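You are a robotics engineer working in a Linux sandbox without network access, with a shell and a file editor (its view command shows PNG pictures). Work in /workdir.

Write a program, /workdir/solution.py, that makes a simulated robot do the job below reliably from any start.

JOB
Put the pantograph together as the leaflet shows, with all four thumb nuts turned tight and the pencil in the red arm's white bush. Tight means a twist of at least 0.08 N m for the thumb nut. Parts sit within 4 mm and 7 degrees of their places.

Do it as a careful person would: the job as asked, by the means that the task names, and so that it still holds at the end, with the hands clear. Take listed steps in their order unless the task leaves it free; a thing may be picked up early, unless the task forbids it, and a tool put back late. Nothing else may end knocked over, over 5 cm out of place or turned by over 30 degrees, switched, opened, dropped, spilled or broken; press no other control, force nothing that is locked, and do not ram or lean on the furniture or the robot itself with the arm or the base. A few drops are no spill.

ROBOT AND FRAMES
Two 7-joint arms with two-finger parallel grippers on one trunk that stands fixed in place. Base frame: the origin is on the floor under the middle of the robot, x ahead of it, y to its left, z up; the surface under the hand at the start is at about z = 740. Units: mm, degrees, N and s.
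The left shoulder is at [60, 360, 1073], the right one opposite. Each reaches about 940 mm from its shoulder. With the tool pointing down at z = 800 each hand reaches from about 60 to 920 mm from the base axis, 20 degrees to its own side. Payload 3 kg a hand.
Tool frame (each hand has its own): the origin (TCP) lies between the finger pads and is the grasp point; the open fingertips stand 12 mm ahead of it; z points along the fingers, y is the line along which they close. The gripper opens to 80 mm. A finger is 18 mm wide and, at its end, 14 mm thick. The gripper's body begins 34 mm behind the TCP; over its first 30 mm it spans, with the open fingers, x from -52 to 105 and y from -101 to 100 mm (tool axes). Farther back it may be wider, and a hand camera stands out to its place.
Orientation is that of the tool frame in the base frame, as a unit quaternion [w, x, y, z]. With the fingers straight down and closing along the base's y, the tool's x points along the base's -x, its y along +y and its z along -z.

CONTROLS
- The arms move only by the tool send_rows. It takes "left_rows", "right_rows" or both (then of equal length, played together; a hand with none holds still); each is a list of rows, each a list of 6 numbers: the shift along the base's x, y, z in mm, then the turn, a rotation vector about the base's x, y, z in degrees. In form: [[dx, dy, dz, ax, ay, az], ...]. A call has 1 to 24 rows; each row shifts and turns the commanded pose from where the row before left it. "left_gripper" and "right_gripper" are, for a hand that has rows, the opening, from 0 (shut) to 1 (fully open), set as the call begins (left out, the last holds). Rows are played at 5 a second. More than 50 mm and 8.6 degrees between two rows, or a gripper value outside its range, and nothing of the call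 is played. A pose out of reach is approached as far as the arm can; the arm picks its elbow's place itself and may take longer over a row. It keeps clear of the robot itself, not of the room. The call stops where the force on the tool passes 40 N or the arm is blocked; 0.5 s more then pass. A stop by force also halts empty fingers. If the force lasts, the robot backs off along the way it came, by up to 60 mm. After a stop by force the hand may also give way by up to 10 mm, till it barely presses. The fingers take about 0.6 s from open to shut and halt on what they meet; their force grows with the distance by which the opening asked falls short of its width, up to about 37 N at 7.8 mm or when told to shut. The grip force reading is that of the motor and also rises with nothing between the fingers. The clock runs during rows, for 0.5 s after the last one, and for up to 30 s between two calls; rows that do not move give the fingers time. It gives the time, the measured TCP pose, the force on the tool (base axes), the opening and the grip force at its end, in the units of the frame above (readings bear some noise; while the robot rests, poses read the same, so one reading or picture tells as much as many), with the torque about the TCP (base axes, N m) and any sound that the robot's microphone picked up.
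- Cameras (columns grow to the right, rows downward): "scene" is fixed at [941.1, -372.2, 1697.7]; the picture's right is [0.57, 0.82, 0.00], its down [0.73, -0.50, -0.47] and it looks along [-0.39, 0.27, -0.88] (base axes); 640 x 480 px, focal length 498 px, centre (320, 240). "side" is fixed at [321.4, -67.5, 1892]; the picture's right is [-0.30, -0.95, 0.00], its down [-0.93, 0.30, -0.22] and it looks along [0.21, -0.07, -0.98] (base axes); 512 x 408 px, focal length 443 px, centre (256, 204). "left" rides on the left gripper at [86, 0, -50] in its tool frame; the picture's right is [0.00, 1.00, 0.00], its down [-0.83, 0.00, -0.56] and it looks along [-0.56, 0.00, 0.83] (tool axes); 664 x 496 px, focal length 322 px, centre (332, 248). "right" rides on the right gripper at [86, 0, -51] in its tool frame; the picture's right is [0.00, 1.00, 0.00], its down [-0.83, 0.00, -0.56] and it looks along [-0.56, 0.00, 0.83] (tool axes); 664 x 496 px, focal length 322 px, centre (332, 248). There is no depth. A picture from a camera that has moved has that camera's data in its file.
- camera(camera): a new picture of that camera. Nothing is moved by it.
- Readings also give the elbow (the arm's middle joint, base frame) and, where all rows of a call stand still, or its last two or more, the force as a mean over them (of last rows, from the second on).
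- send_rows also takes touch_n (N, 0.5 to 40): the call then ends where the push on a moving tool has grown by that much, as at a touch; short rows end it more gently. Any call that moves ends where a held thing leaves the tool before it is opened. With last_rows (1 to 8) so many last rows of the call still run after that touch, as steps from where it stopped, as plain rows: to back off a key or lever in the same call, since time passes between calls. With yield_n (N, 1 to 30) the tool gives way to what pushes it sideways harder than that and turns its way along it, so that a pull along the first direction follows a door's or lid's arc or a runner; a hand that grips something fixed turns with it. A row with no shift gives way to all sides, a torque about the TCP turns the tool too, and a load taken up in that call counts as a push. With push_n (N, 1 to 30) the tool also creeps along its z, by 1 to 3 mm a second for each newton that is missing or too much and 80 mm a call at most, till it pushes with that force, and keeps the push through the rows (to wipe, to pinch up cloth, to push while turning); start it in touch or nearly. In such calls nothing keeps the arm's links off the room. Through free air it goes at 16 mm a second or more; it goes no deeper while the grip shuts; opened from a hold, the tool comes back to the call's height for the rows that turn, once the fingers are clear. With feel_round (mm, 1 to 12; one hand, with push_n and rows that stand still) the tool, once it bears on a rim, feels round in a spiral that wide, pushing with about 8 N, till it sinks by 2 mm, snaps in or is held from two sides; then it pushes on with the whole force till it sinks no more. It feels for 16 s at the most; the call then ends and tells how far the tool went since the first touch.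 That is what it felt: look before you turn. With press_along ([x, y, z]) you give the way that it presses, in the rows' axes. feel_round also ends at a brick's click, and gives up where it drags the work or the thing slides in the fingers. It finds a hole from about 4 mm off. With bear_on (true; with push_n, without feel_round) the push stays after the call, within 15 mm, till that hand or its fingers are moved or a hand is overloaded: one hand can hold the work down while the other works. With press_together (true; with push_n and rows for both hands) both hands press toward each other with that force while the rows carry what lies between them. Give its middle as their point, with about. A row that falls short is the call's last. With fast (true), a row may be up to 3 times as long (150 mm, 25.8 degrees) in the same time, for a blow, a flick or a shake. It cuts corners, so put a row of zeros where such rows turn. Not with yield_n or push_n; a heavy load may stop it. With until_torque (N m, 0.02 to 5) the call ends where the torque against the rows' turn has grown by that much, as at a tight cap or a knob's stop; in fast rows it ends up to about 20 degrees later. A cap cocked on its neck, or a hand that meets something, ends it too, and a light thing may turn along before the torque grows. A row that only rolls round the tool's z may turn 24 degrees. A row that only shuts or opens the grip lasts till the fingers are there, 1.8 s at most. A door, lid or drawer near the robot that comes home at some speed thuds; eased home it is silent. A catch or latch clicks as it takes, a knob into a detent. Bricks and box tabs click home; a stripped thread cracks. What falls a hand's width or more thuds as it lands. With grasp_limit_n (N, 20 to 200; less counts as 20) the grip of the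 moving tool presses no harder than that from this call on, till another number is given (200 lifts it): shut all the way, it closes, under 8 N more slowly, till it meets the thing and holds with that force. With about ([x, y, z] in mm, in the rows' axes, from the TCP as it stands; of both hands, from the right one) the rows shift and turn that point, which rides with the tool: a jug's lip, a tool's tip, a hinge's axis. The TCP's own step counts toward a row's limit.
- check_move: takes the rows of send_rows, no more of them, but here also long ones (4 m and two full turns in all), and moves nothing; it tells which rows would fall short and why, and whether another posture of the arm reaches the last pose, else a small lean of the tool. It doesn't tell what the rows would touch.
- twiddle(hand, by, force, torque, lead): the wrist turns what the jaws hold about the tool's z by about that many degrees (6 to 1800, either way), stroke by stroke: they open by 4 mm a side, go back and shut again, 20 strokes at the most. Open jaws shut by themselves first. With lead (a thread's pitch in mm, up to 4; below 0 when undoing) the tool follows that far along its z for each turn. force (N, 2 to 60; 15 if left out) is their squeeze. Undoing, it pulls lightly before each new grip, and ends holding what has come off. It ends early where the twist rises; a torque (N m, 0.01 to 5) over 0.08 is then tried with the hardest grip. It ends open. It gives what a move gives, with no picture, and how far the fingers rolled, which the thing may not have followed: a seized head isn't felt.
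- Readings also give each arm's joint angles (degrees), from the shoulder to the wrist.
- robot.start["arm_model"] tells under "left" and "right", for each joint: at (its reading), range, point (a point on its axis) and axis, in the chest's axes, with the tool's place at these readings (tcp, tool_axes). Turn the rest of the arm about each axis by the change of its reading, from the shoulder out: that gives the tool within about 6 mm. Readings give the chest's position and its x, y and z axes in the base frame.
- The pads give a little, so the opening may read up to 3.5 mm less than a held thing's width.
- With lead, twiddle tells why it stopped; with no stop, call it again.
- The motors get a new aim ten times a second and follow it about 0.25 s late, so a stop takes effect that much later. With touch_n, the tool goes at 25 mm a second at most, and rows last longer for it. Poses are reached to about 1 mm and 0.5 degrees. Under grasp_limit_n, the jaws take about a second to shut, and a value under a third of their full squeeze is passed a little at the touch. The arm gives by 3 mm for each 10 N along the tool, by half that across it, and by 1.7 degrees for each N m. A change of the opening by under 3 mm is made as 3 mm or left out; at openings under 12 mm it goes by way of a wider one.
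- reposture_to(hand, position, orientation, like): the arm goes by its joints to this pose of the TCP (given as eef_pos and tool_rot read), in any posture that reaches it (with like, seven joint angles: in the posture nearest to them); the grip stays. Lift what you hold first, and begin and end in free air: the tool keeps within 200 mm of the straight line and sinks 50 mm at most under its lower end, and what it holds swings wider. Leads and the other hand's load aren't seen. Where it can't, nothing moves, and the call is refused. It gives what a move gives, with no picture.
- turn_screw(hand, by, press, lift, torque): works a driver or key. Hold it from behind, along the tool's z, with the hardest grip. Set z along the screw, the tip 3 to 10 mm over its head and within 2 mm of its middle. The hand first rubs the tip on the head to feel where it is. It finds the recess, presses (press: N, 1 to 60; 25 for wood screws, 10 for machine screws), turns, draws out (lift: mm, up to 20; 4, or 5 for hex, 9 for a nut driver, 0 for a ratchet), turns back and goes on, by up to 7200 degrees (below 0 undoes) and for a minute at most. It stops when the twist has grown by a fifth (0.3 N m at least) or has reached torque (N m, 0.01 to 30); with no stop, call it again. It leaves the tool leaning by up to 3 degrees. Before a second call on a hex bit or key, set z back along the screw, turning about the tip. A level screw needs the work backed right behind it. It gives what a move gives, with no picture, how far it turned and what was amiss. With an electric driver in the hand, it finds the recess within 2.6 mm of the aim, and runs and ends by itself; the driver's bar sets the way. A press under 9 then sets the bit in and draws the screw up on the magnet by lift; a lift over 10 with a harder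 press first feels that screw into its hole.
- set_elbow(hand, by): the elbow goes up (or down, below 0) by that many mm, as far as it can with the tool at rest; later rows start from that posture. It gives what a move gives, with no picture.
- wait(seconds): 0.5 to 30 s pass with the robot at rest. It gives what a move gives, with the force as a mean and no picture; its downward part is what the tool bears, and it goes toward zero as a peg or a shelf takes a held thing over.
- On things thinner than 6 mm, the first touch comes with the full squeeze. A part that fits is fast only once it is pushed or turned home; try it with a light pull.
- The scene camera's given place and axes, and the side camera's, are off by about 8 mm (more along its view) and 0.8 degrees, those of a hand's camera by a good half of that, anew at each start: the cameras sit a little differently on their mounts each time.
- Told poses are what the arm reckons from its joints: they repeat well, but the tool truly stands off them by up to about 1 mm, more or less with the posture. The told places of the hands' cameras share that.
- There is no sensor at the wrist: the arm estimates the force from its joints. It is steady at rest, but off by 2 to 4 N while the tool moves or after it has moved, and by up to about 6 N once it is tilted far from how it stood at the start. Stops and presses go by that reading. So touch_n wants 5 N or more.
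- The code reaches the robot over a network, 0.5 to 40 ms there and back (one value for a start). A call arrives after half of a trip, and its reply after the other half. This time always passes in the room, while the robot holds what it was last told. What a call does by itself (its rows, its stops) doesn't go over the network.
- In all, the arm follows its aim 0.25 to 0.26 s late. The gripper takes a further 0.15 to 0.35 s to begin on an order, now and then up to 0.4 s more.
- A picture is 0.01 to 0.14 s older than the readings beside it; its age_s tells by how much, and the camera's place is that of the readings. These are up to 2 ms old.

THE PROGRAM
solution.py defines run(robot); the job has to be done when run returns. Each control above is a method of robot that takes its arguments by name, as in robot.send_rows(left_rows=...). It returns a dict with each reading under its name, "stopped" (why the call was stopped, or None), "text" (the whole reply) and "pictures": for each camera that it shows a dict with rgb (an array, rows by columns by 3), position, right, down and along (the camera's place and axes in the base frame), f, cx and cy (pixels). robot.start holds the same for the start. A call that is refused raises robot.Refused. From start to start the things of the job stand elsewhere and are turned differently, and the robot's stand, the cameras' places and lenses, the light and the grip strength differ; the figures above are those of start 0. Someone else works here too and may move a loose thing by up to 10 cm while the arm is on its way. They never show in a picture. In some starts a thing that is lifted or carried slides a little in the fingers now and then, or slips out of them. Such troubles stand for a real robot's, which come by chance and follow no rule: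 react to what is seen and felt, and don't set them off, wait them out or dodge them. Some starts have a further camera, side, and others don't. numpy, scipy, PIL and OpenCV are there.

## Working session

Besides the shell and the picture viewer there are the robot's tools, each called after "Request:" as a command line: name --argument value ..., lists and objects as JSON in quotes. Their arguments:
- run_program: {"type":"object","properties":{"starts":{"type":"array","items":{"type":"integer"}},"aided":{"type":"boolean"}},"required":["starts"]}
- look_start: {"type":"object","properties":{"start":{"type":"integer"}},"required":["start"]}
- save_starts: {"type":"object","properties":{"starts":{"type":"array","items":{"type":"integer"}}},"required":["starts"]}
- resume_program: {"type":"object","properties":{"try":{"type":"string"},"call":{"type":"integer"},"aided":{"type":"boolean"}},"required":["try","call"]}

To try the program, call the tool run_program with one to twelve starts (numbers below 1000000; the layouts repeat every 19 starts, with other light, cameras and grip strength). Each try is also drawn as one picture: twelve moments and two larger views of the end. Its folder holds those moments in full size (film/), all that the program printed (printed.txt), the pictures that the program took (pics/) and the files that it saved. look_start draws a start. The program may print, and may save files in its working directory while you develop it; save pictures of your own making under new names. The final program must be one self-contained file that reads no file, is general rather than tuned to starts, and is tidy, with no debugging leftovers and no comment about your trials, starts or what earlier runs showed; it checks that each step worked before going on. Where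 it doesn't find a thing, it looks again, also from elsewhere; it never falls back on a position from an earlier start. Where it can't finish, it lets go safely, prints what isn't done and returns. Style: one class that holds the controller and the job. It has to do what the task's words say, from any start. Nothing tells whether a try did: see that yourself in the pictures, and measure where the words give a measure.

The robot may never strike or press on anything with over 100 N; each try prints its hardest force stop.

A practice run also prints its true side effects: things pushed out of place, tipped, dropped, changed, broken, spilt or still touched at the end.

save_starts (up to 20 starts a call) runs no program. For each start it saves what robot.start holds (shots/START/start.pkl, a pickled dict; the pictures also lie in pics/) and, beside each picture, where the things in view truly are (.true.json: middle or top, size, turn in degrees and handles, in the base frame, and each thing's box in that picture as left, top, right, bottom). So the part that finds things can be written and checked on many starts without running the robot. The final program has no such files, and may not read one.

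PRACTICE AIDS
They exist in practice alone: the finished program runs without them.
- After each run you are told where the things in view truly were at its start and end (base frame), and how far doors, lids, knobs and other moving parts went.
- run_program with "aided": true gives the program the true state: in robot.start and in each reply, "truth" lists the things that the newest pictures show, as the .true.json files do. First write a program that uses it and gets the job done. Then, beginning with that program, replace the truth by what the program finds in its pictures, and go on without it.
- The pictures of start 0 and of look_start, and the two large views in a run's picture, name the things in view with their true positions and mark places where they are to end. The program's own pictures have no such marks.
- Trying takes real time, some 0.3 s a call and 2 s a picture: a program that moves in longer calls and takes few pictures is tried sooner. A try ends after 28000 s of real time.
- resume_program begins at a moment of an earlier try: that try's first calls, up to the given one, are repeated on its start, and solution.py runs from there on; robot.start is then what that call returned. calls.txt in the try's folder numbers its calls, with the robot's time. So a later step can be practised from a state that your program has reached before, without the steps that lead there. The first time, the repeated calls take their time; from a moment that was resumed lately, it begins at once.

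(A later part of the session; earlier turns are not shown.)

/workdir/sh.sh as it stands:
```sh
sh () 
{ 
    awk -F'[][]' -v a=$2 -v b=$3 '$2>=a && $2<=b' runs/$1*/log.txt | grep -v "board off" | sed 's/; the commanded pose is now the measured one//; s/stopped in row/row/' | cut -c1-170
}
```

```bash
cd /workdir; cat src/4_world.py
```

```text
    # ------------------------------------------------------------------ seeing

    def shoot(self, hand):
        """Takes a picture with a hand's camera."""
        picture = self.robot.camera(camera=hand)["pictures"][hand]
        axes = Rotation.from_matrix(np.transpose([picture["right"], picture["down"], picture["along"]]))
        told = frame(picture["position"], axes.as_matrix())
        tool = told @ inv(frame(CAMERA_PLACE, CAMERA_AXES))
        self.bias[hand].append(tool[:3, 3] - self.reading[hand + "_eef_pos"])
        return SimpleNamespace(hand=hand, picture=picture, told=told, tool=tool, opening=self.opening(hand))

    def develop(self, shot):
        """The view of a picture, with true colours and camera place, and without the fingers."""
        picture = shot.picture
        view = make_view(picture["rgb"] / self.tint[shot.hand], shot.told @ self.mount[shot.hand], picture["f"],
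                         (picture["cx"] - 0.5, picture["cy"] - 0.5), np.ones(picture["rgb"].shape[:2], np.uint8))
        finger = FINGER_OUTLINE + [0, shot.opening / 2 + 1, 0]
        view = hiding(view, [carry(shot.tool, finger), carry(shot.tool, finger * [1, -1, 1])])
        return altered(view, told=shot.told, tool=shot.tool)

    def photograph(self, hand):
        return self.develop(self.shoot(hand))

    def obstacles(self, *ignored):
        things = [thing for thing in self.loose + self.fitted if not any(thing is other for other in ignored)]
        scenery = [("board", self.board), ("fittings", self.board), ("leaflet", self.leaflet), ("holder", self.holder),
                   ("wall", self.wall)]
        return [body for kind, place in scenery + [(thing.kind, thing.place) for thing in things]
                if place is not None for body in solids(kind, place)]

    def level_at(self, point):
        """The height of the surface on which a thing at this point would rest."""
        for kind, place in (("board", self.board), ("holder", self.holder)):
            if place is not None:
                body = solids(kind, place)[0]
                if distance_to(body, np.array([[*point[:2], body.centre[2]]]))[0] < 0:
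                    return body.centre[2] + body.half[2]
        return self.table

    def locate_board(self, views):
        above = from_above(views, self.table + BOARD_THICKNESS, 2.5)
        score, place = spot_flat(above, SHAPES["board"], self.table + BOARD_THICKNESS, range(-30, 31, 2))[0]
        self.board = place if score > 0.45 else None

    def locate_leaflet(self, views):
        """Finds the leaflet's foot on the table, then fits the leaning sheet."""
        above = from_above(views, self.table, 2.5)
        above = hiding(altered(above, seen=above.seen * table_top(above, 14)), [carry(self.board, sheet(*BLANK_PAPER, 0))], 5)
        foot = [("white", sheet((0, -LEAFLET_HALF), (40, LEAFLET_HALF), 0))]
        matches = []
        for _, place in spot_flat(above, foot, self.table, range(-40, 41, 2), 3):
            leaning = place @ frame(LEAFLET_RISE * UP, turn([0, -LEAFLET_SLOPE, 0]))
            for guess in [align(view, SHAPES["leaflet"], [leaning], 25)[1] for view in views if shows(view, place[:3, 3], -150)]:
                guess = refine(views, SHAPES["leaflet"], guess, (10, 10, 0.1, 0.02, 0.05, 2), place[:3, :3], (8, 4, 2))
                matches.append((sum(match_score(view, SHAPES["leaflet"], guess, 3) for view in views), guess))
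        score, place = max(matches, key=lambda match: match[0], default=(0, None))
        self.leaflet = place if score > 0.5 else None

    def locate_wall(self, views):
        """The wall is where the table ends on the left."""
        above = from_above(views, self.table, 5.0)
        last_row = np.flatnonzero(table_top(above).any(1))[0]
        self.wall = frame(lift(above, np.array([0, last_row]), self.table * UP))

    def locate_holder(self, views):
        above = from_above(views, self.table + HOLDER_HEIGHT, 2.5)
        above = hiding(above, [body.corners for body in solids("board", self.board)], 0)
        score, place = spot_flat(above, SHAPES["holder"], self.table, range(0, 180, 5))[0]
        if score > 0.55:
            self.holder = refine(views, SHAPES["holder"], place, (4, 4, 0.5, 0.1, 0.1, 3))

    def uncluttered(self, view, things):
        """The view without the leaflet, what is fixed on the board and these things."""
        bodies = solids("leaflet", self.leaflet) + solids("fittings", self.board)
        bodies += [body for thing in things for body in solids(thing.kind, thing.place)]
        return hiding(view, [body.corners for body in bodies])

    def unexplained(self, view):
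        """The view without the things whose places are settled, and without the picture on the board."""
        view = self.uncluttered(view, self.fitted + [thing for thing in self.loose if thing.in_depth])
        return hiding(view, [carry(self.board, sheet(*PICTURE, 0))])

    def identify(self, view, colour, pixel, level):
        """The small thing on a level that best explains a patch of colour, with its score."""
        spot = lift(view, pixel, (level + 11) * UP) - 11 * UP
        if colour == "black":
            choices = [("stud", [frame(spot, turn_z(yaw)) for yaw in range(0, 90, 15)]),
                       ("stud", lying(spot + BLOCK_HALF * UP, BLOCK_HEIGHT / 2))]
        else:
            choices = [("nut", [frame(spot)]), ("pencil", lying(spot + COLLAR_RADIUS * UP, np.mean(COLLAR)))]
        distance = norm(spot - view.camera[:3, 3])
        best = thing_at("nut", None, 0.0)
        for kind, places in choices:
            if best.score < 0.75:
                place = align(view, SHAPES[kind], places, int(13 * view.focal / distance) + 2)[1]
                place = refine([view], SHAPES[kind], place, (2, 2, 0.05, 0.1, 0.1, 8))
                score = score_of(view, kind, place)
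                if score > best.score + 0.03 and self.level_at(middle_of(kind, place)) == level:
                    best = thing_at(kind, place, score)
        return best

    def small_things(self, view):
        """The studs, nuts and pencil that lie loose in a view."""
        clean = self.unexplained(view)
        on_table = table_top(view) | 1 - hiding(view, [solids("board", self.board)[0].corners]).seen
        found = []
        for colour in ("black", "brass"):
            for pixel, radius in blobs(clean, colour):
                ray = lift(view, pixel, self.table * UP) - view.camera[:3, 3]
                if on_table[int(pixel[1]), int(pixel[0])] and unit(ray)[2] < -0.5 and 3 < radius * norm(ray) / view.focal < 30:
                    levels = {self.level_at(lift(view, pixel, (self.table + height) * UP)) for height in (11, 25)}
                    found += [self.identify(clean, colour, pixel, level) for level in levels]
        return distinct([thing for thing in found
                         if thing.score > LEAST_SCORE[thing.kind] and shown_part(view, SHAPES[thing.kind], thing.place) > 0.93])

    def arms(self, view):
        """The loose arms in a view, on their rest or on the table."""
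        clean = hiding(self.unexplained(view), [solids("board", self.board)[0].corners], 0)
        level = self.table + REST_HEIGHT
        above = from_above([clean], level + ARM_THICKNESS, 3.0)
        found = []
        for kind in ARM_HOLES:
            yaws = range(0, 360 if kind == "red arm" else 180, 4)
            found += [self.fit_arm(view, kind, guess) for score, guess in
                      spot_flat(above, SHAPES[kind], level, yaws, 6 if kind == "short arm" else 2) if score > 0.25]
        return distinct([thing for thing in found
                         if thing.score > LEAST_SCORE[thing.kind] and shown_part(view, SHAPES[thing.kind], thing.place) > 0.93])

    def fit_arm(self, view, kind, guess):
        """The arm that lies near a frame, with the score of its worst matching part."""
        shape, distance = SHAPES[kind], norm(guess[:3, 3] - view.camera[:3, 3])
        top = project(view, guess[:3, 3] + ARM_THICKNESS * UP)
        guesses = [frame(lift(view, top, (level + ARM_THICKNESS) * UP) - ARM_THICKNESS * UP, turn_z(heading(guess[:3, 0]) + yaw))
                   for level, yaw in product((self.table, self.table + REST_HEIGHT), (-1.5, 0, 1.5))]
        place = align(view, shape, guesses, int(10 * view.focal / distance) + 2)[1]
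        place = refine([view], shape, place, (3, 3, 0.5, 0.2, 0.2, 2), place[:3, :3])
        return thing_at(kind, place, arm_score(view, kind, place))

    def fallen(self, kind, views):
        """The things of a kind, not yet known, that two views show at any height and slant."""
        views = [self.uncluttered(view, []) for view in views]
        known = [thing for thing in self.loose + self.fitted if (thing.kind == "stud") == (kind == "stud")]
        guesses = arm_guesses(kind, views[0], self.table) if kind in ARM_HOLES else small_guesses(kind, views, self.table)
        found = []
        for thing in (fit_in_depth(kind, views, frames) for frames in guesses):
            lowest = min(body.corners[:, 2].min() for body in solids(kind, thing.place))
            thing.place[2, 3] += max(0.0, self.table - lowest)
            if (thing.score > FALLEN_SCORE[kind] and -4 < lowest - self.table < 55
                    and not any(overlap(thing, other, 0.0) for other in known)):
                found.append(thing)
        return distinct(found)[:1]

    def count(self, kind):
        return sum(thing.kind == kind for thing in self.loose)

    def take_stock(self, view, found):
        """Brings the list of loose things up to date with those found in a view."""
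        def gone(thing):
            middle = middle_of(thing.kind, thing.place)
            return shows(view, middle) and sample(view.maps["table"] * view.seen, project(view, middle[None]))[0] > 0.8

        self.loose = found + [old for old in self.loose if not gone(old) and not any(overlap(old, new) for new in found)]

    def viewpoint(self, hand, target, distance, lean, yaw=0.0):
        """A safe pose with the camera aimed at a target, or as near to that as the arm gets."""
        axes = turn_z(yaw) @ turn([0, lean, 0]) @ DOWN
        ideal = pose_of(frame(target - axes @ (CAMERA_PLACE + distance * CAMERA_AXES[:, 2]), axes), yaw)
        easy, obstacles = np.array([470.0, SIDE[hand] * 250.0, ideal[2] + 60]), self.obstacles()
        for share in np.linspace(0, 1, 16):
            pose = shifted(ideal, share * (easy - ideal[:3]))
            if self.strain(hand, pose) < 0.7 and self.clearance(hand, pose, FULL_OPENING, obstacles) > 25:
                break
        return pose

    def survey(self):
        """Finds the scenery and the loose things, and calibrates the hand cameras on the board."""
        shots = {hand: [] for hand in SIDE}
        for poses in SURVEY_POSES:
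            for hand, pose in poses:
                self.travel(hand, pose, FULL_OPENING)
                shots[hand].append(self.shoot(hand))
            self.tint = {hand: table_tint([shot.picture["rgb"] for shot in shots[hand]]) for hand in SIDE}
            views = [self.develop(shot) for shot in shots["left"] + shots["right"]]
            self.locate_board(views)
            if self.board is not None:
                self.locate_wall(views)
                self.locate_leaflet(views)
            if self.leaflet is not None:
                break
        require(self.leaflet is not None, "the board or the leaflet was not found")
        for hand in SIDE:
            self.calibrate_camera(hand, shots[hand])
        views = {hand: [self.develop(shot) for shot in shots[hand]] for hand in SIDE}
        self.locate_leaflet(views["left"] + views["right"])
        self.locate_holder(views["left"] + views["right"])
        for view in views["left"] + views["right"]:
            self.take_stock(view, self.small_things(view))
        for view in views["left"]:
            self.take_stock(view, self.arms(view))

    def calibrate_camera(self, hand, far_shots):
        for distance in (220, 250, 280):
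            views = []
            for lean, yaw in ((0, 0), (5, -50), (28, 0), (5, 45)):
                self.travel(hand, self.viewpoint(hand, carry(self.board, (35, 0, 0)), distance, lean, SIDE[hand] * yaw))
                views.append(self.photograph(hand))
            board, mount, error = calibrate(views, [self.develop(shot) for shot in far_shots], self.board)
            if error < 0.5:
                self.board, self.mount[hand], self.table = board, mount, board[2, 3] - BOARD_THICKNESS
                return
        raise RuntimeError(f"the {hand} camera could not be calibrated")

    def look_for(self, kind, spot, angles):
        """Looks at a spot from two sides; tells whether that showed one more thing of a kind."""
        hand, known, views = "left" if spot[1] > 0 else "right", self.count(kind), []
        for lean, yaw in angles:
            self.travel(hand, self.viewpoint(hand, np.r_[spot[:2], self.table], 270, lean, yaw), FULL_OPENING)
            views.append(self.photograph(hand))
        self.loose += self.fallen(kind, views)
        for view in views:
            if self.count(kind) <= known:
                self.take_stock(view, self.arms(view) if kind in ARM_HOLES else self.small_things(view))
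        return self.count(kind) > known

    def search(self, kind):
        """Looks for a thing where it was last missed and, if none of its kind is left, all over the table."""
        near, self.missed = self.missed, None
        if near is not None and self.count(kind) < sum(goal.kind == kind for goal in self.goals):
            any(self.look_for(kind, near, angles) for angles in SEARCH_ANGLES)
        if near is None:
            near = self.board[:3, 3] + [0, 300 if kind in ARM_HOLES else -200, 0]
        spots = sorted(product((330, 560, 790), (-450, -230, 0, 230, 450)), key=lambda spot: norm(spot - near[:2]))
        if not self.count(kind) and not any(self.look_for(kind, spot, angles)
                                            for angles, spot in product(SEARCH_ANGLES[:2], spots)):
            self.patience -= 3
            raise RuntimeError(f"no {kind} was found")

    def forget(self, thing):
        """Takes a thing off the list, so that it is looked for anew."""
        if any(thing is other for other in self.loose):
            self.loose, self.missed = [other for other in self.loose if other is not thing], middle_of(thing.kind, thing.place)

    def inspect(self, hand, thing):
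        """Looks at a thing from close above; gives the things seen."""
        view, kind = self.photograph(hand), thing.kind
        self.forget(thing)
        if thing.in_depth:
            place = refine([view], SHAPES[kind], thing.place, (1, 1, 0.3, 0.5, 0.5, 1))
            score = match_score(view, SHAPES[kind], place) / max(0.5, shown_part(view, SHAPES[kind], place))
            found = [thing_at(kind, place, score, True)] if score > 0.7 * FALLEN_SCORE[kind] else []
        elif kind in ARM_HOLES:
            found = [arm for arm in [self.fit_arm(view, kind, thing.place)] if arm.score > LEAST_SCORE[kind]]
        else:
            found = self.small_things(view)
        self.take_stock(view, found)
        if any(overlap(thing, new) for new in found):
            self.missed = None
        return found

    def measure_grip(self, hand, view):
        """Finds how the held thing sits in the fingers now."""
        held, axes = self.held[hand], view.tool[:3, :3]
        shape, best_score = SHAPES[held.kind], 0.12
        give = (1.5 if held.kind in ARM_HOLES else 0.15, 0.7, 1, 0.4, 1.5, 0.5)
        for slips in ([(0, 0)], product(range(-6, 13, 3), range(-36, 37, 6))):
            guesses = [view.tool @ nudged(np.eye(4), np.array([0, 0, drop, 0, pitch, 0])) @ held.grip
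                       for drop, pitch in slips]
            place = refine([view], shape, align(view, shape, guesses, (4, 16), axes[:, 0])[1], give, axes)
            score = match_score(view, shape, place)
            if score > best_score + 0.08:
                held.grip, best_score = inv(view.tool) @ place, score
            if best_score > 0.55:
                break

    def sight_board(self, hand, view):
        """The board's frame as this camera sees it from here."""
        held = self.held[hand]
        bodies = solids(held.kind, view.tool @ held.grip) if held else []
        bodies += solids("fittings", self.board) + [body for thing in self.fitted for body in solids(thing.kind, thing.place)]
        return refine([hiding(view, [body.corners for body in bodies])], SHAPES["board"], self.board,
                      (0.3, 0.3, 0.15, 0.02, 0.02, 0.05), reaches=(6, 3, 2))
```

```bash
cd /workdir; cat src/5_job.py
```

```text
    # ------------------------------------------------------------------ planning

    @staticmethod
    def holds(thing):
        """The ways to hold a thing: the TCP in its frame, the tool's yaws, the width, what it is good for, a cost."""
        def hold(spot, yaws, width, use, cost=0.0):
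            return SimpleNamespace(spot=spot, yaws=yaws, width=width, use=use, cost=cost)

        yaw = heading(thing.place[:3, 0])
        if thing.kind in ARM_HOLES:
            spots = (0, -25, 25) if thing.kind == "short arm" else (0, -25, 25, -55, 55)
            depths = [(0, 7.5, 0)] + [(x, z, 4 + cost + abs(x) / 8) for x, (z, cost) in product(spots, ((13.3, 0), (14.8, 8)))]
            return [hold((x, 0, z), [yaw + flip], 2 * ARM_HALF, "fit", cost) for (x, z, cost), flip in product(depths, (0, 180))]
        if thing.kind == "nut" and is_upright(thing.place):
            return [hold((0, 0, 15), AROUND, 2 * NUT_RADIUS, "fit"), hold((0, 0, 20), AROUND, 2 * NUT_RADIUS, "move", 2)]
        if thing.kind == "nut":
            return [hold((4, 0, NUT_HEIGHT / 2), heading(thing.place[:3, 2]) + np.array([0, 180]), 2 * NUT_RADIUS, "move")]
        if thing.kind == "pencil" and is_upright(thing.place):
            return [hold((0, 0, LYING["pencil"].handle), AROUND, 2 * PENCIL_RADIUS, "fit")]
        if is_upright(thing.place):
            faces = yaw + np.arange(0, 360, 90)
            return [hold((0, 0, 24), faces, 2 * BLOCK_HALF, "fit"), hold((0, 0, 28), faces, 2 * BLOCK_HALF, "fit", 2),
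                    hold((0, 0, 36), AROUND, 2 * PIN_RADIUS, "move")]
        yaw, body = heading(thing.place[:3, 2]), LYING[thing.kind]
        return ([hold((5.7, 0, body.thick), [yaw], 2 * BLOCK_HALF, "upend"),
                 hold((5.7, 0, body.thick), [yaw + 180], 2 * BLOCK_HALF, "move")]
                + [hold((5.7, 0, z), [yaw + flip], body.width, "move", 2) for z, flip in product(body.thin, (0, 180))]
                + [hold((5.7, y, body.length / 2), [yaw + side], body.length, "move", 4 + abs(y) / 2)
                   for y, side in product((0, -4.5, 4.5), (90, -90))])

    def awkwardness(self, hand, pose, opening, obstacles):
        """The cost of working at a pose; infinite where that can't be done."""
        strain = max(self.strain(hand, pose), self.strain(hand, shifted(pose, HOVER * UP)))
        room = self.clearance(hand, pose, opening, obstacles) if strain <= 1 else 0
        return np.inf if room < 0.6 else 4 * strain ** 2 + 6 / min(room, 12)

    def choose_stroke(self, hand, pose, obstacles):
        """The cost and the angle of the best clockwise stroke of the fingers round a nut."""
        costs = [self.awkwardness(hand, pose - pose_at(np.zeros(3), angle), 2 * NUT_RADIUS + 13, obstacles)
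                 for angle in range(0, 91, 15)]
        return min((max(costs[:count + 1]) + 6 - count, 15 * count) for count in range(2, 7))

    def choose_seat(self, hand, held, goal, obstacles, near=None):
        """The cost and the frame of the goal's seat that suits a grip best."""
        choices = []
        for seat in goal.seats:
            pose = shifted(self.pose_for(hand, seat @ inv(held.grip)), goal.drop * UP)
            cost = (self.choose_stroke(hand, pose, obstacles)[0] if goal.kind == "nut"
                    else self.awkwardness(hand, pose, held.width + 10, obstacles))
            choices.append((cost + (0 if near is None else abs(pose[5] - near[5]) / 90), seat))
        return min(choices, key=lambda choice: choice[0], default=(np.inf, None))

    def staging(self, kind, attitude, obstacles):
        """The goal of setting a thing down on the blank paper, to take it up again better."""
        lowest = min(body.corners[:, 2].min() for body in solids(kind, frame(axes=attitude)))
        yaws = AROUND if is_upright(attitude) else np.arange(-75, 76, 15) - heading(attitude[:, 2])
        turned = [frame(axes=turn_z(yaw) @ attitude) for yaw in yaws]
        for spot in STAGING:
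            middle = carry(self.board, (*spot, 0.5))
            near = [body for body in obstacles if norm(body.half) < 150 and distance_to(body, middle[None])[0] < 150]
            seats = [frame(np.r_[(middle - middle_of(kind, seat))[:2], middle[2] - lowest]) @ seat for seat in turned]
            seats = [seat for seat in seats
                     if all(distance_to(body, carry(seat, LOAD_POINTS[kind])).min() > 18 for body in near)]
            if seats:
                break
        return SimpleNamespace(kind=None, seats=seats, drop=0.0, middle=middle)

    def plan_hold(self, hand, thing, hold, lean, obstacles, limit):
        """The cheapest yaw and opening for a hold, or None if that costs more than a limit."""
        angle, best = np.radians(abs(lean)), None
        use = "move" if lean or slant(thing.place) > 10 else hold.use
        pads = carry(thing.place, hold.spot) + (9.5 * np.sin(angle) + 4 * np.cos(angle) - FINGERTIP) * UP
        for gap, yaw in product((5.5, 2.5), hold.yaws):
            tool = frame(pads, turn_z(yaw) @ turn([0, lean, 0]) @ DOWN) @ frame((4 - FINGERTIP) * UP)
            pose, opening = self.pose_for(hand, tool), hold.width + 2 * gap
            cost = hold.cost + abs(lean) / 10 + 6 / gap + self.reluctance(hand, pose)
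            if cost < limit:
                cost += self.awkwardness(hand, pose, opening, obstacles)
            if cost < limit:
                limit, best = cost, SimpleNamespace(
                    thing=thing, hand=hand, pose=pose, grip=inv(tool) @ thing.place, width=hold.width,
                    opening=opening, use=use, cost=cost)
        return best

    def reluctance(self, hand, pose):
        """The cost of going to a pose: higher for a change of mind, and where a grip has failed before."""
        failures = sum(ramp(norm(pose - plan.pose), 40, 10) for plan in self.failed if plan.hand == hand)
        way = min(self.miss(hand, shifted(pose, HOVER * UP)) / 40, 1.5)
        return way * max(1, self.looks - 1) ** 2 + abs(pose[5]) / 300 + 8 * failures

    def plan_grasp(self, thing, goal, obstacles, limit):
        """The cheapest way under a limit to take a thing up, straight for its goal or by way of the paper."""
        staging = self.staging(thing.kind, thing.place[:3, :3], obstacles)
        is_staged = norm((staging.middle - middle_of(thing.kind, thing.place))[:2]) < 25
        detour, best = 32 if is_staged else 12, None
        for lean, hand, hold in product(LEANS, SIDE, self.holds(thing)):
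            plan = self.plan_hold(hand, thing, hold, lean, obstacles, limit - detour * bool(lean or hold.use == "move"))
            if plan is None:
                continue
            onward = {"upend": 0, "move": np.inf}.get(plan.use)
            if plan.use == "fit":
                onward = self.choose_seat(hand, plan, goal, obstacles)[0]
            if onward > detour:
                plan.use, onward = "move", detour + self.choose_seat(hand, plan, staging, obstacles)[0]
            plan.cost += onward
            if plan.cost < limit:
                limit, best = plan.cost, plan
        return best

    def plan_drag(self, thing, goal, obstacles, limit):
        """The cheapest way under a limit to slide a lying thing lengthwise to where it can be gripped."""
        top = carry(thing.place, (BLOCK_HALF + FINGERTIP, 0, LYING[thing.kind].thick))
        points, best = carry(thing.place, LOAD_POINTS[thing.kind]), None
        for shift in np.outer((25, -25, 45, -45, 70, -70), thing.place[:3, 2]):
            if min(distance_to(body, np.vstack([points + shift / 2, points + shift])).min() for body in obstacles) < -1:
                continue
            onward = self.plan_grasp(altered(thing, place=frame(shift) @ thing.place), goal, obstacles, limit - 15)
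            for hand, side, lean in product(SIDE, (90, -90) if onward else (), (0, -10, 10)):
                pose = self.pose_for(hand, frame(top, turn_z(heading(shift) + side) @ turn([0, lean, 0]) @ DOWN))
                cost = 15 + onward.cost + norm(shift) / 30 + abs(lean) / 3 + self.reluctance(hand, pose)
                cost += max(self.awkwardness(hand, end, 0, obstacles) for end in (pose, shifted(pose, shift)))
                if cost < limit:
                    limit, best = cost, SimpleNamespace(thing=thing, hand=hand, pose=pose, shift=shift, opening=30,
                                                        use="drag", cost=cost)
        return best

    def plan_fetch(self, goal):
        """The cheapest way to get one of the loose things that a goal needs, or None."""
        things, best = [thing for thing in self.loose if thing.kind == goal.kind], None
        on_board = [thing for thing in things if self.level_at(middle_of(thing.kind, thing.place)) > self.board[2, 3]]
        for group in (on_board, things):
            for thing in group:
                obstacles = self.obstacles(thing)
                best = self.plan_grasp(thing, goal, obstacles, best.cost if best else 150) or best
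                if thing.kind in LYING and not is_upright(thing.place) and (best is None or best.cost > 35):
                    best = self.plan_drag(thing, goal, obstacles, best.cost if best else 150) or best
            if best:
                break
        return best

    # ------------------------------------------------------------------ handling

    def approach(self, goal):
        """Brings a hand over a thing that a goal needs, freshly seen from there; gives the plan to take it."""
        fresh, looked = [], None
        for self.looks in range(8):
            self.search(goal.kind)
            plan = self.plan = self.plan_fetch(goal)
            if plan is None:
                for thing in [thing for thing in self.loose if thing.kind == goal.kind]:
                    self.forget(thing)
                raise RuntimeError(f"no {goal.kind} can be gripped")
            hover = shifted(plan.pose, HOVER * UP)
            if looked == plan.hand and any(thing is plan.thing for thing in fresh) and self.miss(plan.hand, hover) < 20:
                return plan
            self.travel(plan.hand, hover, plan.opening)
            fresh, looked = self.inspect(plan.hand, plan.thing), plan.hand
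        raise RuntimeError(f"no {goal.kind} was seen clearly")

    def descend(self, plan, opening):
        """Brings the fingers down to a plan's pose, gently for the last part."""
        hand, thing = plan.hand, plan.thing
        top = max(body.corners[:, 2].max() for body in solids(thing.kind, thing.place))
        above = shifted(plan.pose, (top + FINGERTIP + 10 - plan.pose[2]) * UP)
        self.move(hand, above, step=15, opening=opening)
        require(self.settle(hand, above), f"the {hand} hand does not reach the {thing.kind}")
        left = self.lower(hand, plan.pose, 2.5)
        overlap_left = top - (plan.pose[2] + left - FINGERTIP)
        require(left < 3 or (thing.kind in ARM_HOLES and overlap_left > 5), f"the fingers met something beside the {thing.kind}")
        self.settle(hand, shifted(plan.pose, (left + 0.7 if left > 1.5 else 0) * UP), within=1.2)

    def drag(self, plan):
        """Slides a thing along under the shut fingertips."""
        self.descend(plan, 0)
        self.move(plan.hand, shifted(self.pose(plan.hand), plan.shift), step=4, push_n=6)
        plan.thing.place, plan.thing.in_depth = frame(plan.shift) @ plan.thing.place, False
        self.rise(plan.hand, HOVER)

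    def grasp(self, plan):
        """Takes a thing up and lifts it."""
        self.descend(plan, plan.opening)
        self.close_on(plan.hand, plan.thing.kind, plan.thing.place, plan.width)
        self.loose = [other for other in self.loose if other is not plan.thing]
        self.rise(plan.hand, HOVER)

    def close_on(self, hand, kind, place, width):
        self.set_fingers(hand, 0)
        require(max(2.0, width - 4) < self.opening(hand) < width + 2, f"the fingers did not close on the {kind}")
        tool = frame_of(self.pose(hand))
        grip = inv(tool) @ place
        squared = Rotation.align_vectors([[0, 1, 0]], [self.flat_side(kind, grip, width)])[0].as_matrix()
        grip = frame(axes=squared) @ grip
        grip[1, 3] -= middle_of(kind, grip)[1]
        self.held[hand] = SimpleNamespace(kind=kind, grip=grip, width=width)

    @staticmethod
    def flat_side(kind, grip, width):
        """The direction in a held thing that the pads turn onto their closing line."""
        along = grip[:3, 2]
        if width > 40:
            return along * np.sign(along[1])
        if kind in ("nut", "pencil") or width < 10:
            return unit([0, 1, 0] - along * along[1])
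        side = grip[:3, np.abs(grip[1, :3]).argmax()]
        return side * np.sign(side[1])

    def release(self, hand):
        held, self.held[hand] = self.held[hand], None
        self.set_fingers(hand, held.width + 9)

    def upend(self, giver):
        """Hands a thing that lay on its side to the other hand, which holds it upright; gives that hand."""
        taker, held = OTHER[giver], self.held[giver]
        spot = [max(430.0, self.board[0, 3] - 70), 0, self.table + 135]
        meeting = {hand: pose_at(spot, -90 * SIDE[hand], (-45 * SIDE[hand], 0)) for hand in SIDE}
        body = LYING[held.kind]
        self.park(taker)
        self.go(giver, meeting[giver])
        self.go(taker, shifted(meeting[taker], -130 * axes_of(meeting[taker])[:, 2]), 26)
        self.measure_grip(giver, self.photograph(giver))
        place = frame_of(self.pose(giver)) @ held.grip
        axes = axes_of(meeting[taker])
        require(place[:3, 2] @ axes[:, 2] < -0.94, f"the {held.kind} has turned in the fingers")
        axes = Rotation.align_vectors([-place[:3, 2]], [axes[:, 2]])[0].as_matrix() @ axes
        pose = self.pose_for(taker, frame(carry(place, body.handle * UP), axes))
        before = shifted(pose, -25 * axes[:, 2])
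        self.move(taker, before, step=20)
        self.settle(taker, before)
        self.move(taker, pose, step=2.5, touch_n=6)
        require(self.miss(taker, pose) < 4, f"the {taker} hand did not get round the {held.kind}")
        self.close_on(taker, held.kind, place, body.width)
        self.held[giver] = None
        self.set_fingers(giver, 32)
        pose = self.pose(giver)
        self.move(giver, shifted(pose, -45 * axes_of(pose)[:, 2]), shifted(pose, -130 * axes_of(pose)[:, 2]), step=20)
        self.park(giver)
        return taker

    def bring_over(self, hand, goal):
        """Holds a thing just over its seat, lined up by a picture; gives the seat and the tool's pose there."""
        held = self.held[hand]
        for _ in range(4):
            cost, seat = self.choose_seat(hand, held, goal, self.obstacles(), self.pose(hand))
            require(cost < np.inf, f"the {held.kind} can't be put in its place from this grip")
            hover = shifted(self.pose_for(hand, seat @ inv(held.grip)), (goal.entry + 14) * UP)
            self.go(hand, hover)
            view = self.photograph(hand)
            self.measure_grip(hand, view)
            pose = self.pose_for(hand, self.sight_board(hand, view) @ inv(self.board) @ seat @ inv(held.grip))
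            if self.miss(hand, shifted(pose, (goal.entry + 14) * UP)) < 7:
                return seat, pose
        raise RuntimeError(f"the {held.kind} does not stay put in the fingers")

    def insert(self, hand, goal):
        """Lowers the held thing into its seat, feeling for the way in if it has to; gives the seat."""
        kind, seated = self.held[hand].kind, goal.drop + min(goal.entry / 2, 4)
        for spiral in (4, 5, 6):
            seat, pose = self.bring_over(hand, goal)
            above, bottom = shifted(pose, (goal.entry + 3) * UP), shifted(pose, (goal.drop or -2.5) * UP)
            self.move(hand, above, step=6)
            self.settle(hand, above, within=0.4)
            self.lower(hand, bottom, 1.3)
            if self.pose(hand)[2] - pose[2] > seated:
                self.send(hand, np.zeros((3, 6)), push_n=8, feel_round=spiral)
                self.lower(hand, np.r_[self.pose(hand)[:2], bottom[2], pose[3:]], 1.3)
            if self.pose(hand)[2] - pose[2] < seated:
                return seat
            self.rise(hand, pose[2] + goal.entry + 14 - self.pose(hand)[2])
        raise RuntimeError(f"the {kind} did not go into its place")

    def set_down(self, hand):
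        """Puts the held thing on the blank paper."""
        held = self.held[hand]
        attitude = axes_of(self.pose(hand)) @ held.grip[:3, :3]
        upright = np.argmax(np.abs(attitude[2])) if held.kind in ("stud", "pencil") else 2
        if held.kind == "pencil" and upright != 2:
            level = unit(UP - attitude[:, 2] * attitude[2, 2])
        else:
            level = attitude[:, upright] * np.sign(attitude[2, upright])
        righting = Rotation.align_vectors([UP], [level])[0].as_rotvec(degrees=True)
        attitude = turn(unit(righting) * min(norm(righting), 45)) @ attitude
        obstacles = self.obstacles()
        staging = self.staging(held.kind, attitude, obstacles)
        for staging.drop in (0, 3, 6, 10):
            cost, seat = self.choose_seat(hand, held, staging, obstacles, self.pose(hand))
            if cost < np.inf:
                break
        require(cost < np.inf, f"the {held.kind} can't be set down")
        pose = self.pose_for(hand, seat @ inv(held.grip))
        self.go(hand, shifted(pose, 25 * UP))
        self.lower(hand, shifted(pose, (staging.drop or -2) * UP), 1.5)
        self.release(hand)
        self.loose.append(thing_at(held.kind, seat))
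        self.rise(hand, HOVER)

    def tighten(self, hand):
        """Runs the nut in the fingers down its thread, stroke by stroke, until it is tight."""
        start, turned, stops = self.pose(hand), 0.0, 0
        if norm(start[3:5]) > 3:
            start = pose_at(carry(frame_of(start) @ self.held[hand].grip, 15 * UP), start[5])
            self.release(hand)
            self.move(hand, start, step=5)
        stroke, self.held[hand] = self.choose_stroke(hand, start, self.obstacles())[1], None
        while stops < 2:
            require(turned < 11 * 360, "the nut does not get tight")
            self.reading = self.robot.twiddle(hand=hand, by=stroke, lead=THREAD_PITCH, torque=0.2)
            turned += max(self.reading["fingers rolled"], 10)
            stops = stops + 1 if "torque" in (self.reading["stopped"] or "") else 0
            pose = shifted(start, -min(turned / 360 * THREAD_PITCH, THREAD_LENGTH) * UP)
            self.move(hand, pose)
            self.settle(hand, pose, within=1.2)

    def is_in_place(self, hand, kind, seat):
        """Checks by pictures from above that a thing sits in its place."""
        for yaw in (None, -40, 40):
            if yaw:
                self.go(hand, self.viewpoint(hand, seat[:3, 3], 170, 10, yaw))
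            view = self.photograph(hand)
            expected = self.sight_board(hand, view) @ inv(self.board) @ seat
            place = refine([view], SHAPES[kind], expected, (0.4, 0.4, 3, 1, 1, 0.5), reaches=(6, 3, 2))
            if match_score(view, SHAPES[kind], place) > 0.23 and norm((place - expected)[:3, 3]) < 4:
                return True
        return False

    # ------------------------------------------------------------------ the job

    def steps(self):
        """The leaflet's steps: what is put where."""
        def goal(kind, name, at, level, yaws, entry, drop=0.0):
            seats = [self.board @ frame((*at, level), turn_z(yaw)) for yaw in yaws]
            return SimpleNamespace(kind=kind, name=name, seats=seats, entry=entry, drop=drop)

        def arm(kind, name, first, last, layer):
            level, yaw = block_top + layer * ARM_THICKNESS, heading(np.subtract(last, first))
            return goal(kind, name, np.add(first, last) / 2, level, [yaw] if kind == "red arm" else [yaw, yaw + 180],
                        pin_top - level, 0.0 if kind == "short arm" else 6.0)

        block_top, pin_top = BLOCK_HEIGHT - POCKET_DEPTH, STUD_HEIGHT - POCKET_DEPTH
        arms_top = block_top + 2 * ARM_THICKNESS
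        order = ("far", "left", "right", "near")
        return ([goal("stud", f"the stud in the {name} pocket", POCKETS[name], -POCKET_DEPTH, (0, 90, 180, 270), POCKET_DEPTH)
                 for name in order]
                + [arm("plain arm", "the long plain arm", PIVOT, POCKETS["far"], 0),
                   arm("short arm", "the lower short arm", POCKETS["near"], POCKETS["right"], 0),
                   arm("red arm", "the red arm", POCKETS["far"], BUSH, 1),
                   arm("short arm", "the upper short arm", POCKETS["near"], POCKETS["left"], 1)]
                + [goal("nut", f"the thumb nut on the {name} stud", POCKETS[name], arms_top + THREAD_LENGTH, AROUND,
                        pin_top - arms_top - THREAD_LENGTH) for name in order]
                + [goal("pencil", "the pencil in the bush", BUSH, arms_top - COLLAR[0], AROUND, COLLAR[0])])

    def fetch(self, goal):
        """Gets a thing that a goal needs into a hand, gripped so that it can be fitted; gives that hand."""
        for _ in range(6):
            plan = self.approach(goal)
            if plan.use == "drag":
                self.drag(plan)
                continue
            self.grasp(plan)
            hand = self.upend(plan.hand) if plan.use == "upend" else plan.hand
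            if plan.use == "fit" or (plan.use == "upend" and goal.kind == "pencil"):
                return hand
            self.set_down(hand)
        raise RuntimeError(f"the {goal.kind} could not be gripped so as to fit it")

    def attempt(self, goal):
        """One attempt to fetch a thing and fit it."""
        hand = self.fetch(goal)
        seat = self.insert(hand, goal)
        if goal.kind == "nut":
            self.tighten(hand)
            seat = frame(-THREAD_LENGTH * UP) @ seat
        else:
            self.release(hand)
        self.rise(hand, HOVER)
        self.missed = seat[:3, 3]
        require(self.is_in_place(hand, goal.kind, seat), f"the {goal.kind} is not seen in its place")
        self.fitted.append(thing_at(goal.kind, seat))
        self.missed, self.failed = None, []

    def recover(self):
        """Frees both hands: what they still hold is set down, and they rise clear."""
        for hand in SIDE:
            if not self.held[hand] and self.opening(hand) < 10:
                self.set_fingers(hand, 14)
            if self.pose(hand)[2] < self.table + 90:
                self.rise(hand, self.table + 100 - self.pose(hand)[2])
        for hand in SIDE:
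            if self.held[hand]:
                self.park(OTHER[hand])
                self.set_down(hand)

    def complete(self, goal):
        """Works at a goal until it is reached or the patience is used up; tells which."""
        self.patience = 8
        while self.patience > 0:
            self.patience -= 1
            try:
                self.recover()
                self.attempt(goal)
                return True
            except self.troubles as trouble:
                print(f"{goal.name}: {trouble}")
                if self.plan:
                    self.failed.append(self.plan)
                    self.forget(self.plan.thing)
                    self.plan = None
        return False

    def finish(self):
        """Leaves both hands empty and out of the way."""
        with suppress(*self.troubles):
            self.recover()
        for hand in SIDE:
            with suppress(*self.troubles):
                if self.held[hand]:
                    self.lower(hand, np.r_[self.pose(hand)[:2], self.table, self.pose(hand)[3:]], 3)
                    self.release(hand)
                    self.rise(hand, HOVER)
                self.park(hand)

    def run(self):
        try:
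            self.survey()
        except self.troubles as trouble:
            print("Nothing is done:", trouble)
            return
        self.goals = self.steps()
        while self.goals and self.complete(self.goals[0]):
            print("Done:", self.goals.pop(0).name)
        self.finish()
        for goal in self.goals:
            print("Not done:", goal.name)


def run(robot):
    PantographJob(robot).run()
```

```bash
cd /workdir; source sh.sh; sh 016_start83 270 480; ls runs/016_start83 | head; cat t9.py
```

```text
[271]   660s lowered, left -0.1 [ 0.3 -0.6 -0.4  0.1  0.1] F [0.6, -0.5, 0.5] 
[272]   661s closed 24.1 22.8
[275]   666s grip change [ 0.2 -0.2 -0.6 -0.2 -0.8 -0. ] score 0.65 open 24.1
[278]   670s lowered, left 7.3 [ 0.6 -0.2  0.1  0.   0. ] F [0.7, -0.4, 1.5] row 6 (left h
[279]   687s FEEL None
[280]   688s lowered, left 1.0 [ 0.2 -0.2 -0.1  0.1 -0.2] F [1.4, -0.6, 8.9] 
[374] the thumb nut on the left stud: the nut does not get tight
[377]   1174s grasp nut left [ 525.5 -182.7  754.8    0.    -0.     0. ] fit w 24.8 35.8 cost 3.9 score 0.86 J3 5
[379]   1179s lowered, left 0.8 [-0.5  0.2 -0.  -0.1 -0.1] F [0.7, -2.3, 1.0] 
[380]   1180s closed 23.5 22.8
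[383]   1185s grip change [ 0.2 -0.2 -0.6 -0.  -0.7 -0. ] score 0.67 open 23.5
[389]   1192s lowered, left 7.3 [ 1.1 -0.2  0.2  0.3 -0. ] F [0.4, -0.7, 0.2] row 6 (left h
[390]   1209s FEEL None
[391]   1210s lowered, left 1.0 [ 0.   0.1  0.2  0.  -0. ] F [-2.5, 1.1, 9.9] 
[449]   1510s twiddles 70 6189 [(90, 2, ''), (90, 2, '')] [(90, 2, ''), (60, 2, 'the twist at the wrist rose to the torque asked for'), (9, 2, 'the twist at the wrist ros
[451]   1512s in place True [ 0.3  0.7  4.3 -0.6  0.9 -0. ] 0.75
[451] Done: the thumb nut on the left stud
[454]   1521s grasp nut right [691.8  -4.9 754.8   0.   -0.    0. ] fit w 24.8 35.8 cost 4.1 score 0.93 J3 -5
[460]   1530s lowered, left -1.2 [ 0.2  0.6 -0.1 -0.1  0.1] F [-0.3, 2.7, -0.9] 
[462]   1532s closed 24.1 23.0
[465]   1536s grip change [ 0.1 -0.   0.  -0.1 -0.5  0. ] score 0.64 open 24.1
[471]   1544s lowered, left 2.5 [-0.1 -0.2 -0.1 -0.1 -0.2] F [-0.8, 1.3, 3.5] 
calls.txt
film
film.png
log.pkl
log.txt
pics
printed.txt
solution.py
# usage: t9.py run:call[:r] ...   shows pictures with the model overlay
from dev import *
ims=[]; cache={}
for a in sys.argv[1:]:
    run,call,*r=a.split(':'); r=int(r[0]) if r else 0
    if run not in cache: cache={run:log_of(run)}
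    l=min(cache[run],key=lambda l:abs(l['call']-int(call))); j,s,v=at(l); h=j.held[s.hand]; items=[]
    if h:
        items.append((h.kind,v.tool@h.grip,(255,0,255))); j.measure_grip(s.hand,v); items.append((h.kind,v.tool@h.grip))
    items+=[(t.kind,t.place,(0,255,255)) for t in j.fitted]+[(t.kind,t.place,(255,255,0)) for t in j.loose]
    if j.board is not None: items.append(('board',j.board,(0,120,255)))
    print(run,l['call'],l['why'][-4:-1],s.hand,v.tool[:3,3])
    if r: im=cv2.resize(crop(v,draw(v,items,k=2),v.tool[:3,3]+v.tool[:3,2]*10,r),(496,496),interpolation=cv2.INTER_AREA); im=np.pad(im,((0,0),(84,84),(0,0)))
    else: im=draw(v,items,k=1)
    cv2.putText(im,'%s %d'%(run[-2:],l['call']),(5,20),0,.6,(255,255,0),2); ims.append(im)
sheet_of(ims,min(3,len(ims)))
```

```bash
cd /workdir; source sh.sh; sh 016_start83 150 272 | tail -40; sed -n '272,300p;365,376p' runs/016_start83/calls.txt | cut -c1-260
```

```text
[151]   261s in place True [-0.9 -1.8  1.   1.4  0.4 -0.2] 0.30
[151] Done: the lower short arm
[153]   264s grasp red arm left [562.1 427.5 763.5   0.   -0.   -2. ] fit w 18.0 29.0 cost 6.1 score 0.89 J3 9
[159]   272s lowered, left 0.2 [ 0.1  0.6 -0.2  0.2  0.1] F [0.8, -0.7, -1.7] 
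[160]   273s closed 17.3 23.0
[163]   280s grip change [-0.2 -0.2  0.1 -0.  -0.   0.1] score 0.64 open 17.3
[169]   288s lowered, left 0.7 [-0.1 -0.  -0.5 -0.1  0.4] F [2.3, -0.6, -0.5] 
[172]   291s in place True [-0.1  0.2  0.7 -0.   0.3 -0.1] 0.77
[172] Done: the red arm
[174]   295s grasp short arm left [564.1 471.4 762.7   0.   -0.   -2.1] fit w 18.0 29.0 cost 2.2 score 0.94 J3 9
[177]   301s lowered, left -0.3 [0.4 0.3 0.  0.2 0.2] F [0.8, -2.4, 0.2] 
[178]   302s closed 17.3 23.2
[181]   306s grip change [-0.3 -0.3  0.1 -0.  -0.1 -0.2] score 0.48 open 17.3
[187]   314s lowered, left 18.2 [ 0.8 -0.2 -0.1  0.3  0.2] F [1.5, -0.8, 0.0] row 8 (left h
[188]   318s FEEL row 3 (left hand): it sank and bears again, or is held from two sides
[189]   320s lowered, left 2.0 [ 0.1 -0.2  0.5 -0.5 -0.1] F [-0.1, -0.8, 1.3] row 3 (left h
[192]   322s in place True [-1.8  0.1  0.4  0.   0.2 -0.1] 0.44
[192] Done: the upper short arm
[194]   328s grasp nut left [ 453.  -104.2  754.8    0.    -0.     0. ] fit w 24.8 35.8 cost 3.8 score 0.84 J3 18
[197]   334s lowered, left -0.2 [-0.2  0.8  0.1  0.3 -0. ] F [1.4, -1.9, 1.3] 
[198]   336s closed 24.1 23.0
[201]   340s grip change [ 0.2 -0.1 -0.5 -0.  -0.8 -0. ] score 0.75 open 24.1
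[207]   348s lowered, left 2.6 [ 0.5  0.2  0.  -0.1  0.1] F [0.9, 0.9, 1.8] row 9 (left h
[261]   645s twiddles 26 2212 [(90, 2, ''), (90, 2, '')] [(90, 2, ''), (40, 2, 'the twist at the wrist rose to the torque asked for'), (12, 2, 'the twist at the wrist ros
[263]   647s in place True [-0.2  0.5 -2.8 -0.9 -0.6 -0. ] 0.25
[263] Done: the thumb nut on the far stud
[265]   651s grasp nut left [ 516.1 -110.3  754.8    0.    -0.    15. ] fit w 24.8 35.8 cost 3.9 score 0.86 J3 3
[271]   660s lowered, left -0.1 [ 0.3 -0.6 -0.4  0.1  0.1] F [0.6, -0.5, 0.5] 
[272]   661s closed 24.1 22.8
272 660.8 s send_rows
273 662.6 s send_rows
274 665.6 s send_rows
275 665.6 s camera
276 666.8 s send_rows
277 667.8 s send_rows
278 669.5 s send_rows
279 686.6 s send_rows
280 687.5 s send_rows
281 694.7 s twiddle
282 697.8 s send_rows
283 705.9 s twiddle
284 709.2 s send_rows
285 716.9 s twiddle
286 720.0 s send_rows
287 727.5 s twiddle
288 730.8 s send_rows
289 731.7 s send_rows
290 739.1 s twiddle
291 742.3 s send_rows
292 749.7 s twiddle
293 753.0 s send_rows
294 760.5 s twiddle
295 763.6 s send_rows
296 771.3 s twiddle
297 774.5 s send_rows
298 781.9 s twiddle
299 785.2 s send_rows
300 792.6 s twiddle
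365 1121.9 s twiddle
366 1125.3 s send_rows
367 1132.9 s twiddle
368 1136.0 s send_rows
369 1143.4 s twiddle
370 1146.8 s send_rows
371 1154.2 s twiddle
372 1157.3 s send_rows
373 1165.0 s twiddle
374 1168.4 s send_rows
375 1169.9 s send_rows
376 1174.2 s send_rows
```

```bash
cd /workdir; python t9.py 016_start83:275:200 016_start83:376 016_start83:383:200 016_start83:451:250 016_start83:465:200 016_start83:454
```

```text
016_start83 275 ['insert', 'bring_over', 'photograph'] left [584.85 205.95 819.38]
016_start83 377 ['approach', 'inspect', 'photograph'] left [ 526.46 -183.05  825.15]
016_start83 383 ['insert', 'bring_over', 'photograph'] left [584.1  205.67 821.15]
016_start83 451 ['attempt', 'is_in_place', 'photograph'] left [587.92 203.32 864.3 ]
016_start83 465 ['insert', 'bring_over', 'photograph'] right [584.58  55.8  820.92]
016_start83 454 ['approach', 'inspect', 'photograph'] right [692.26  -4.75 824.67]
```

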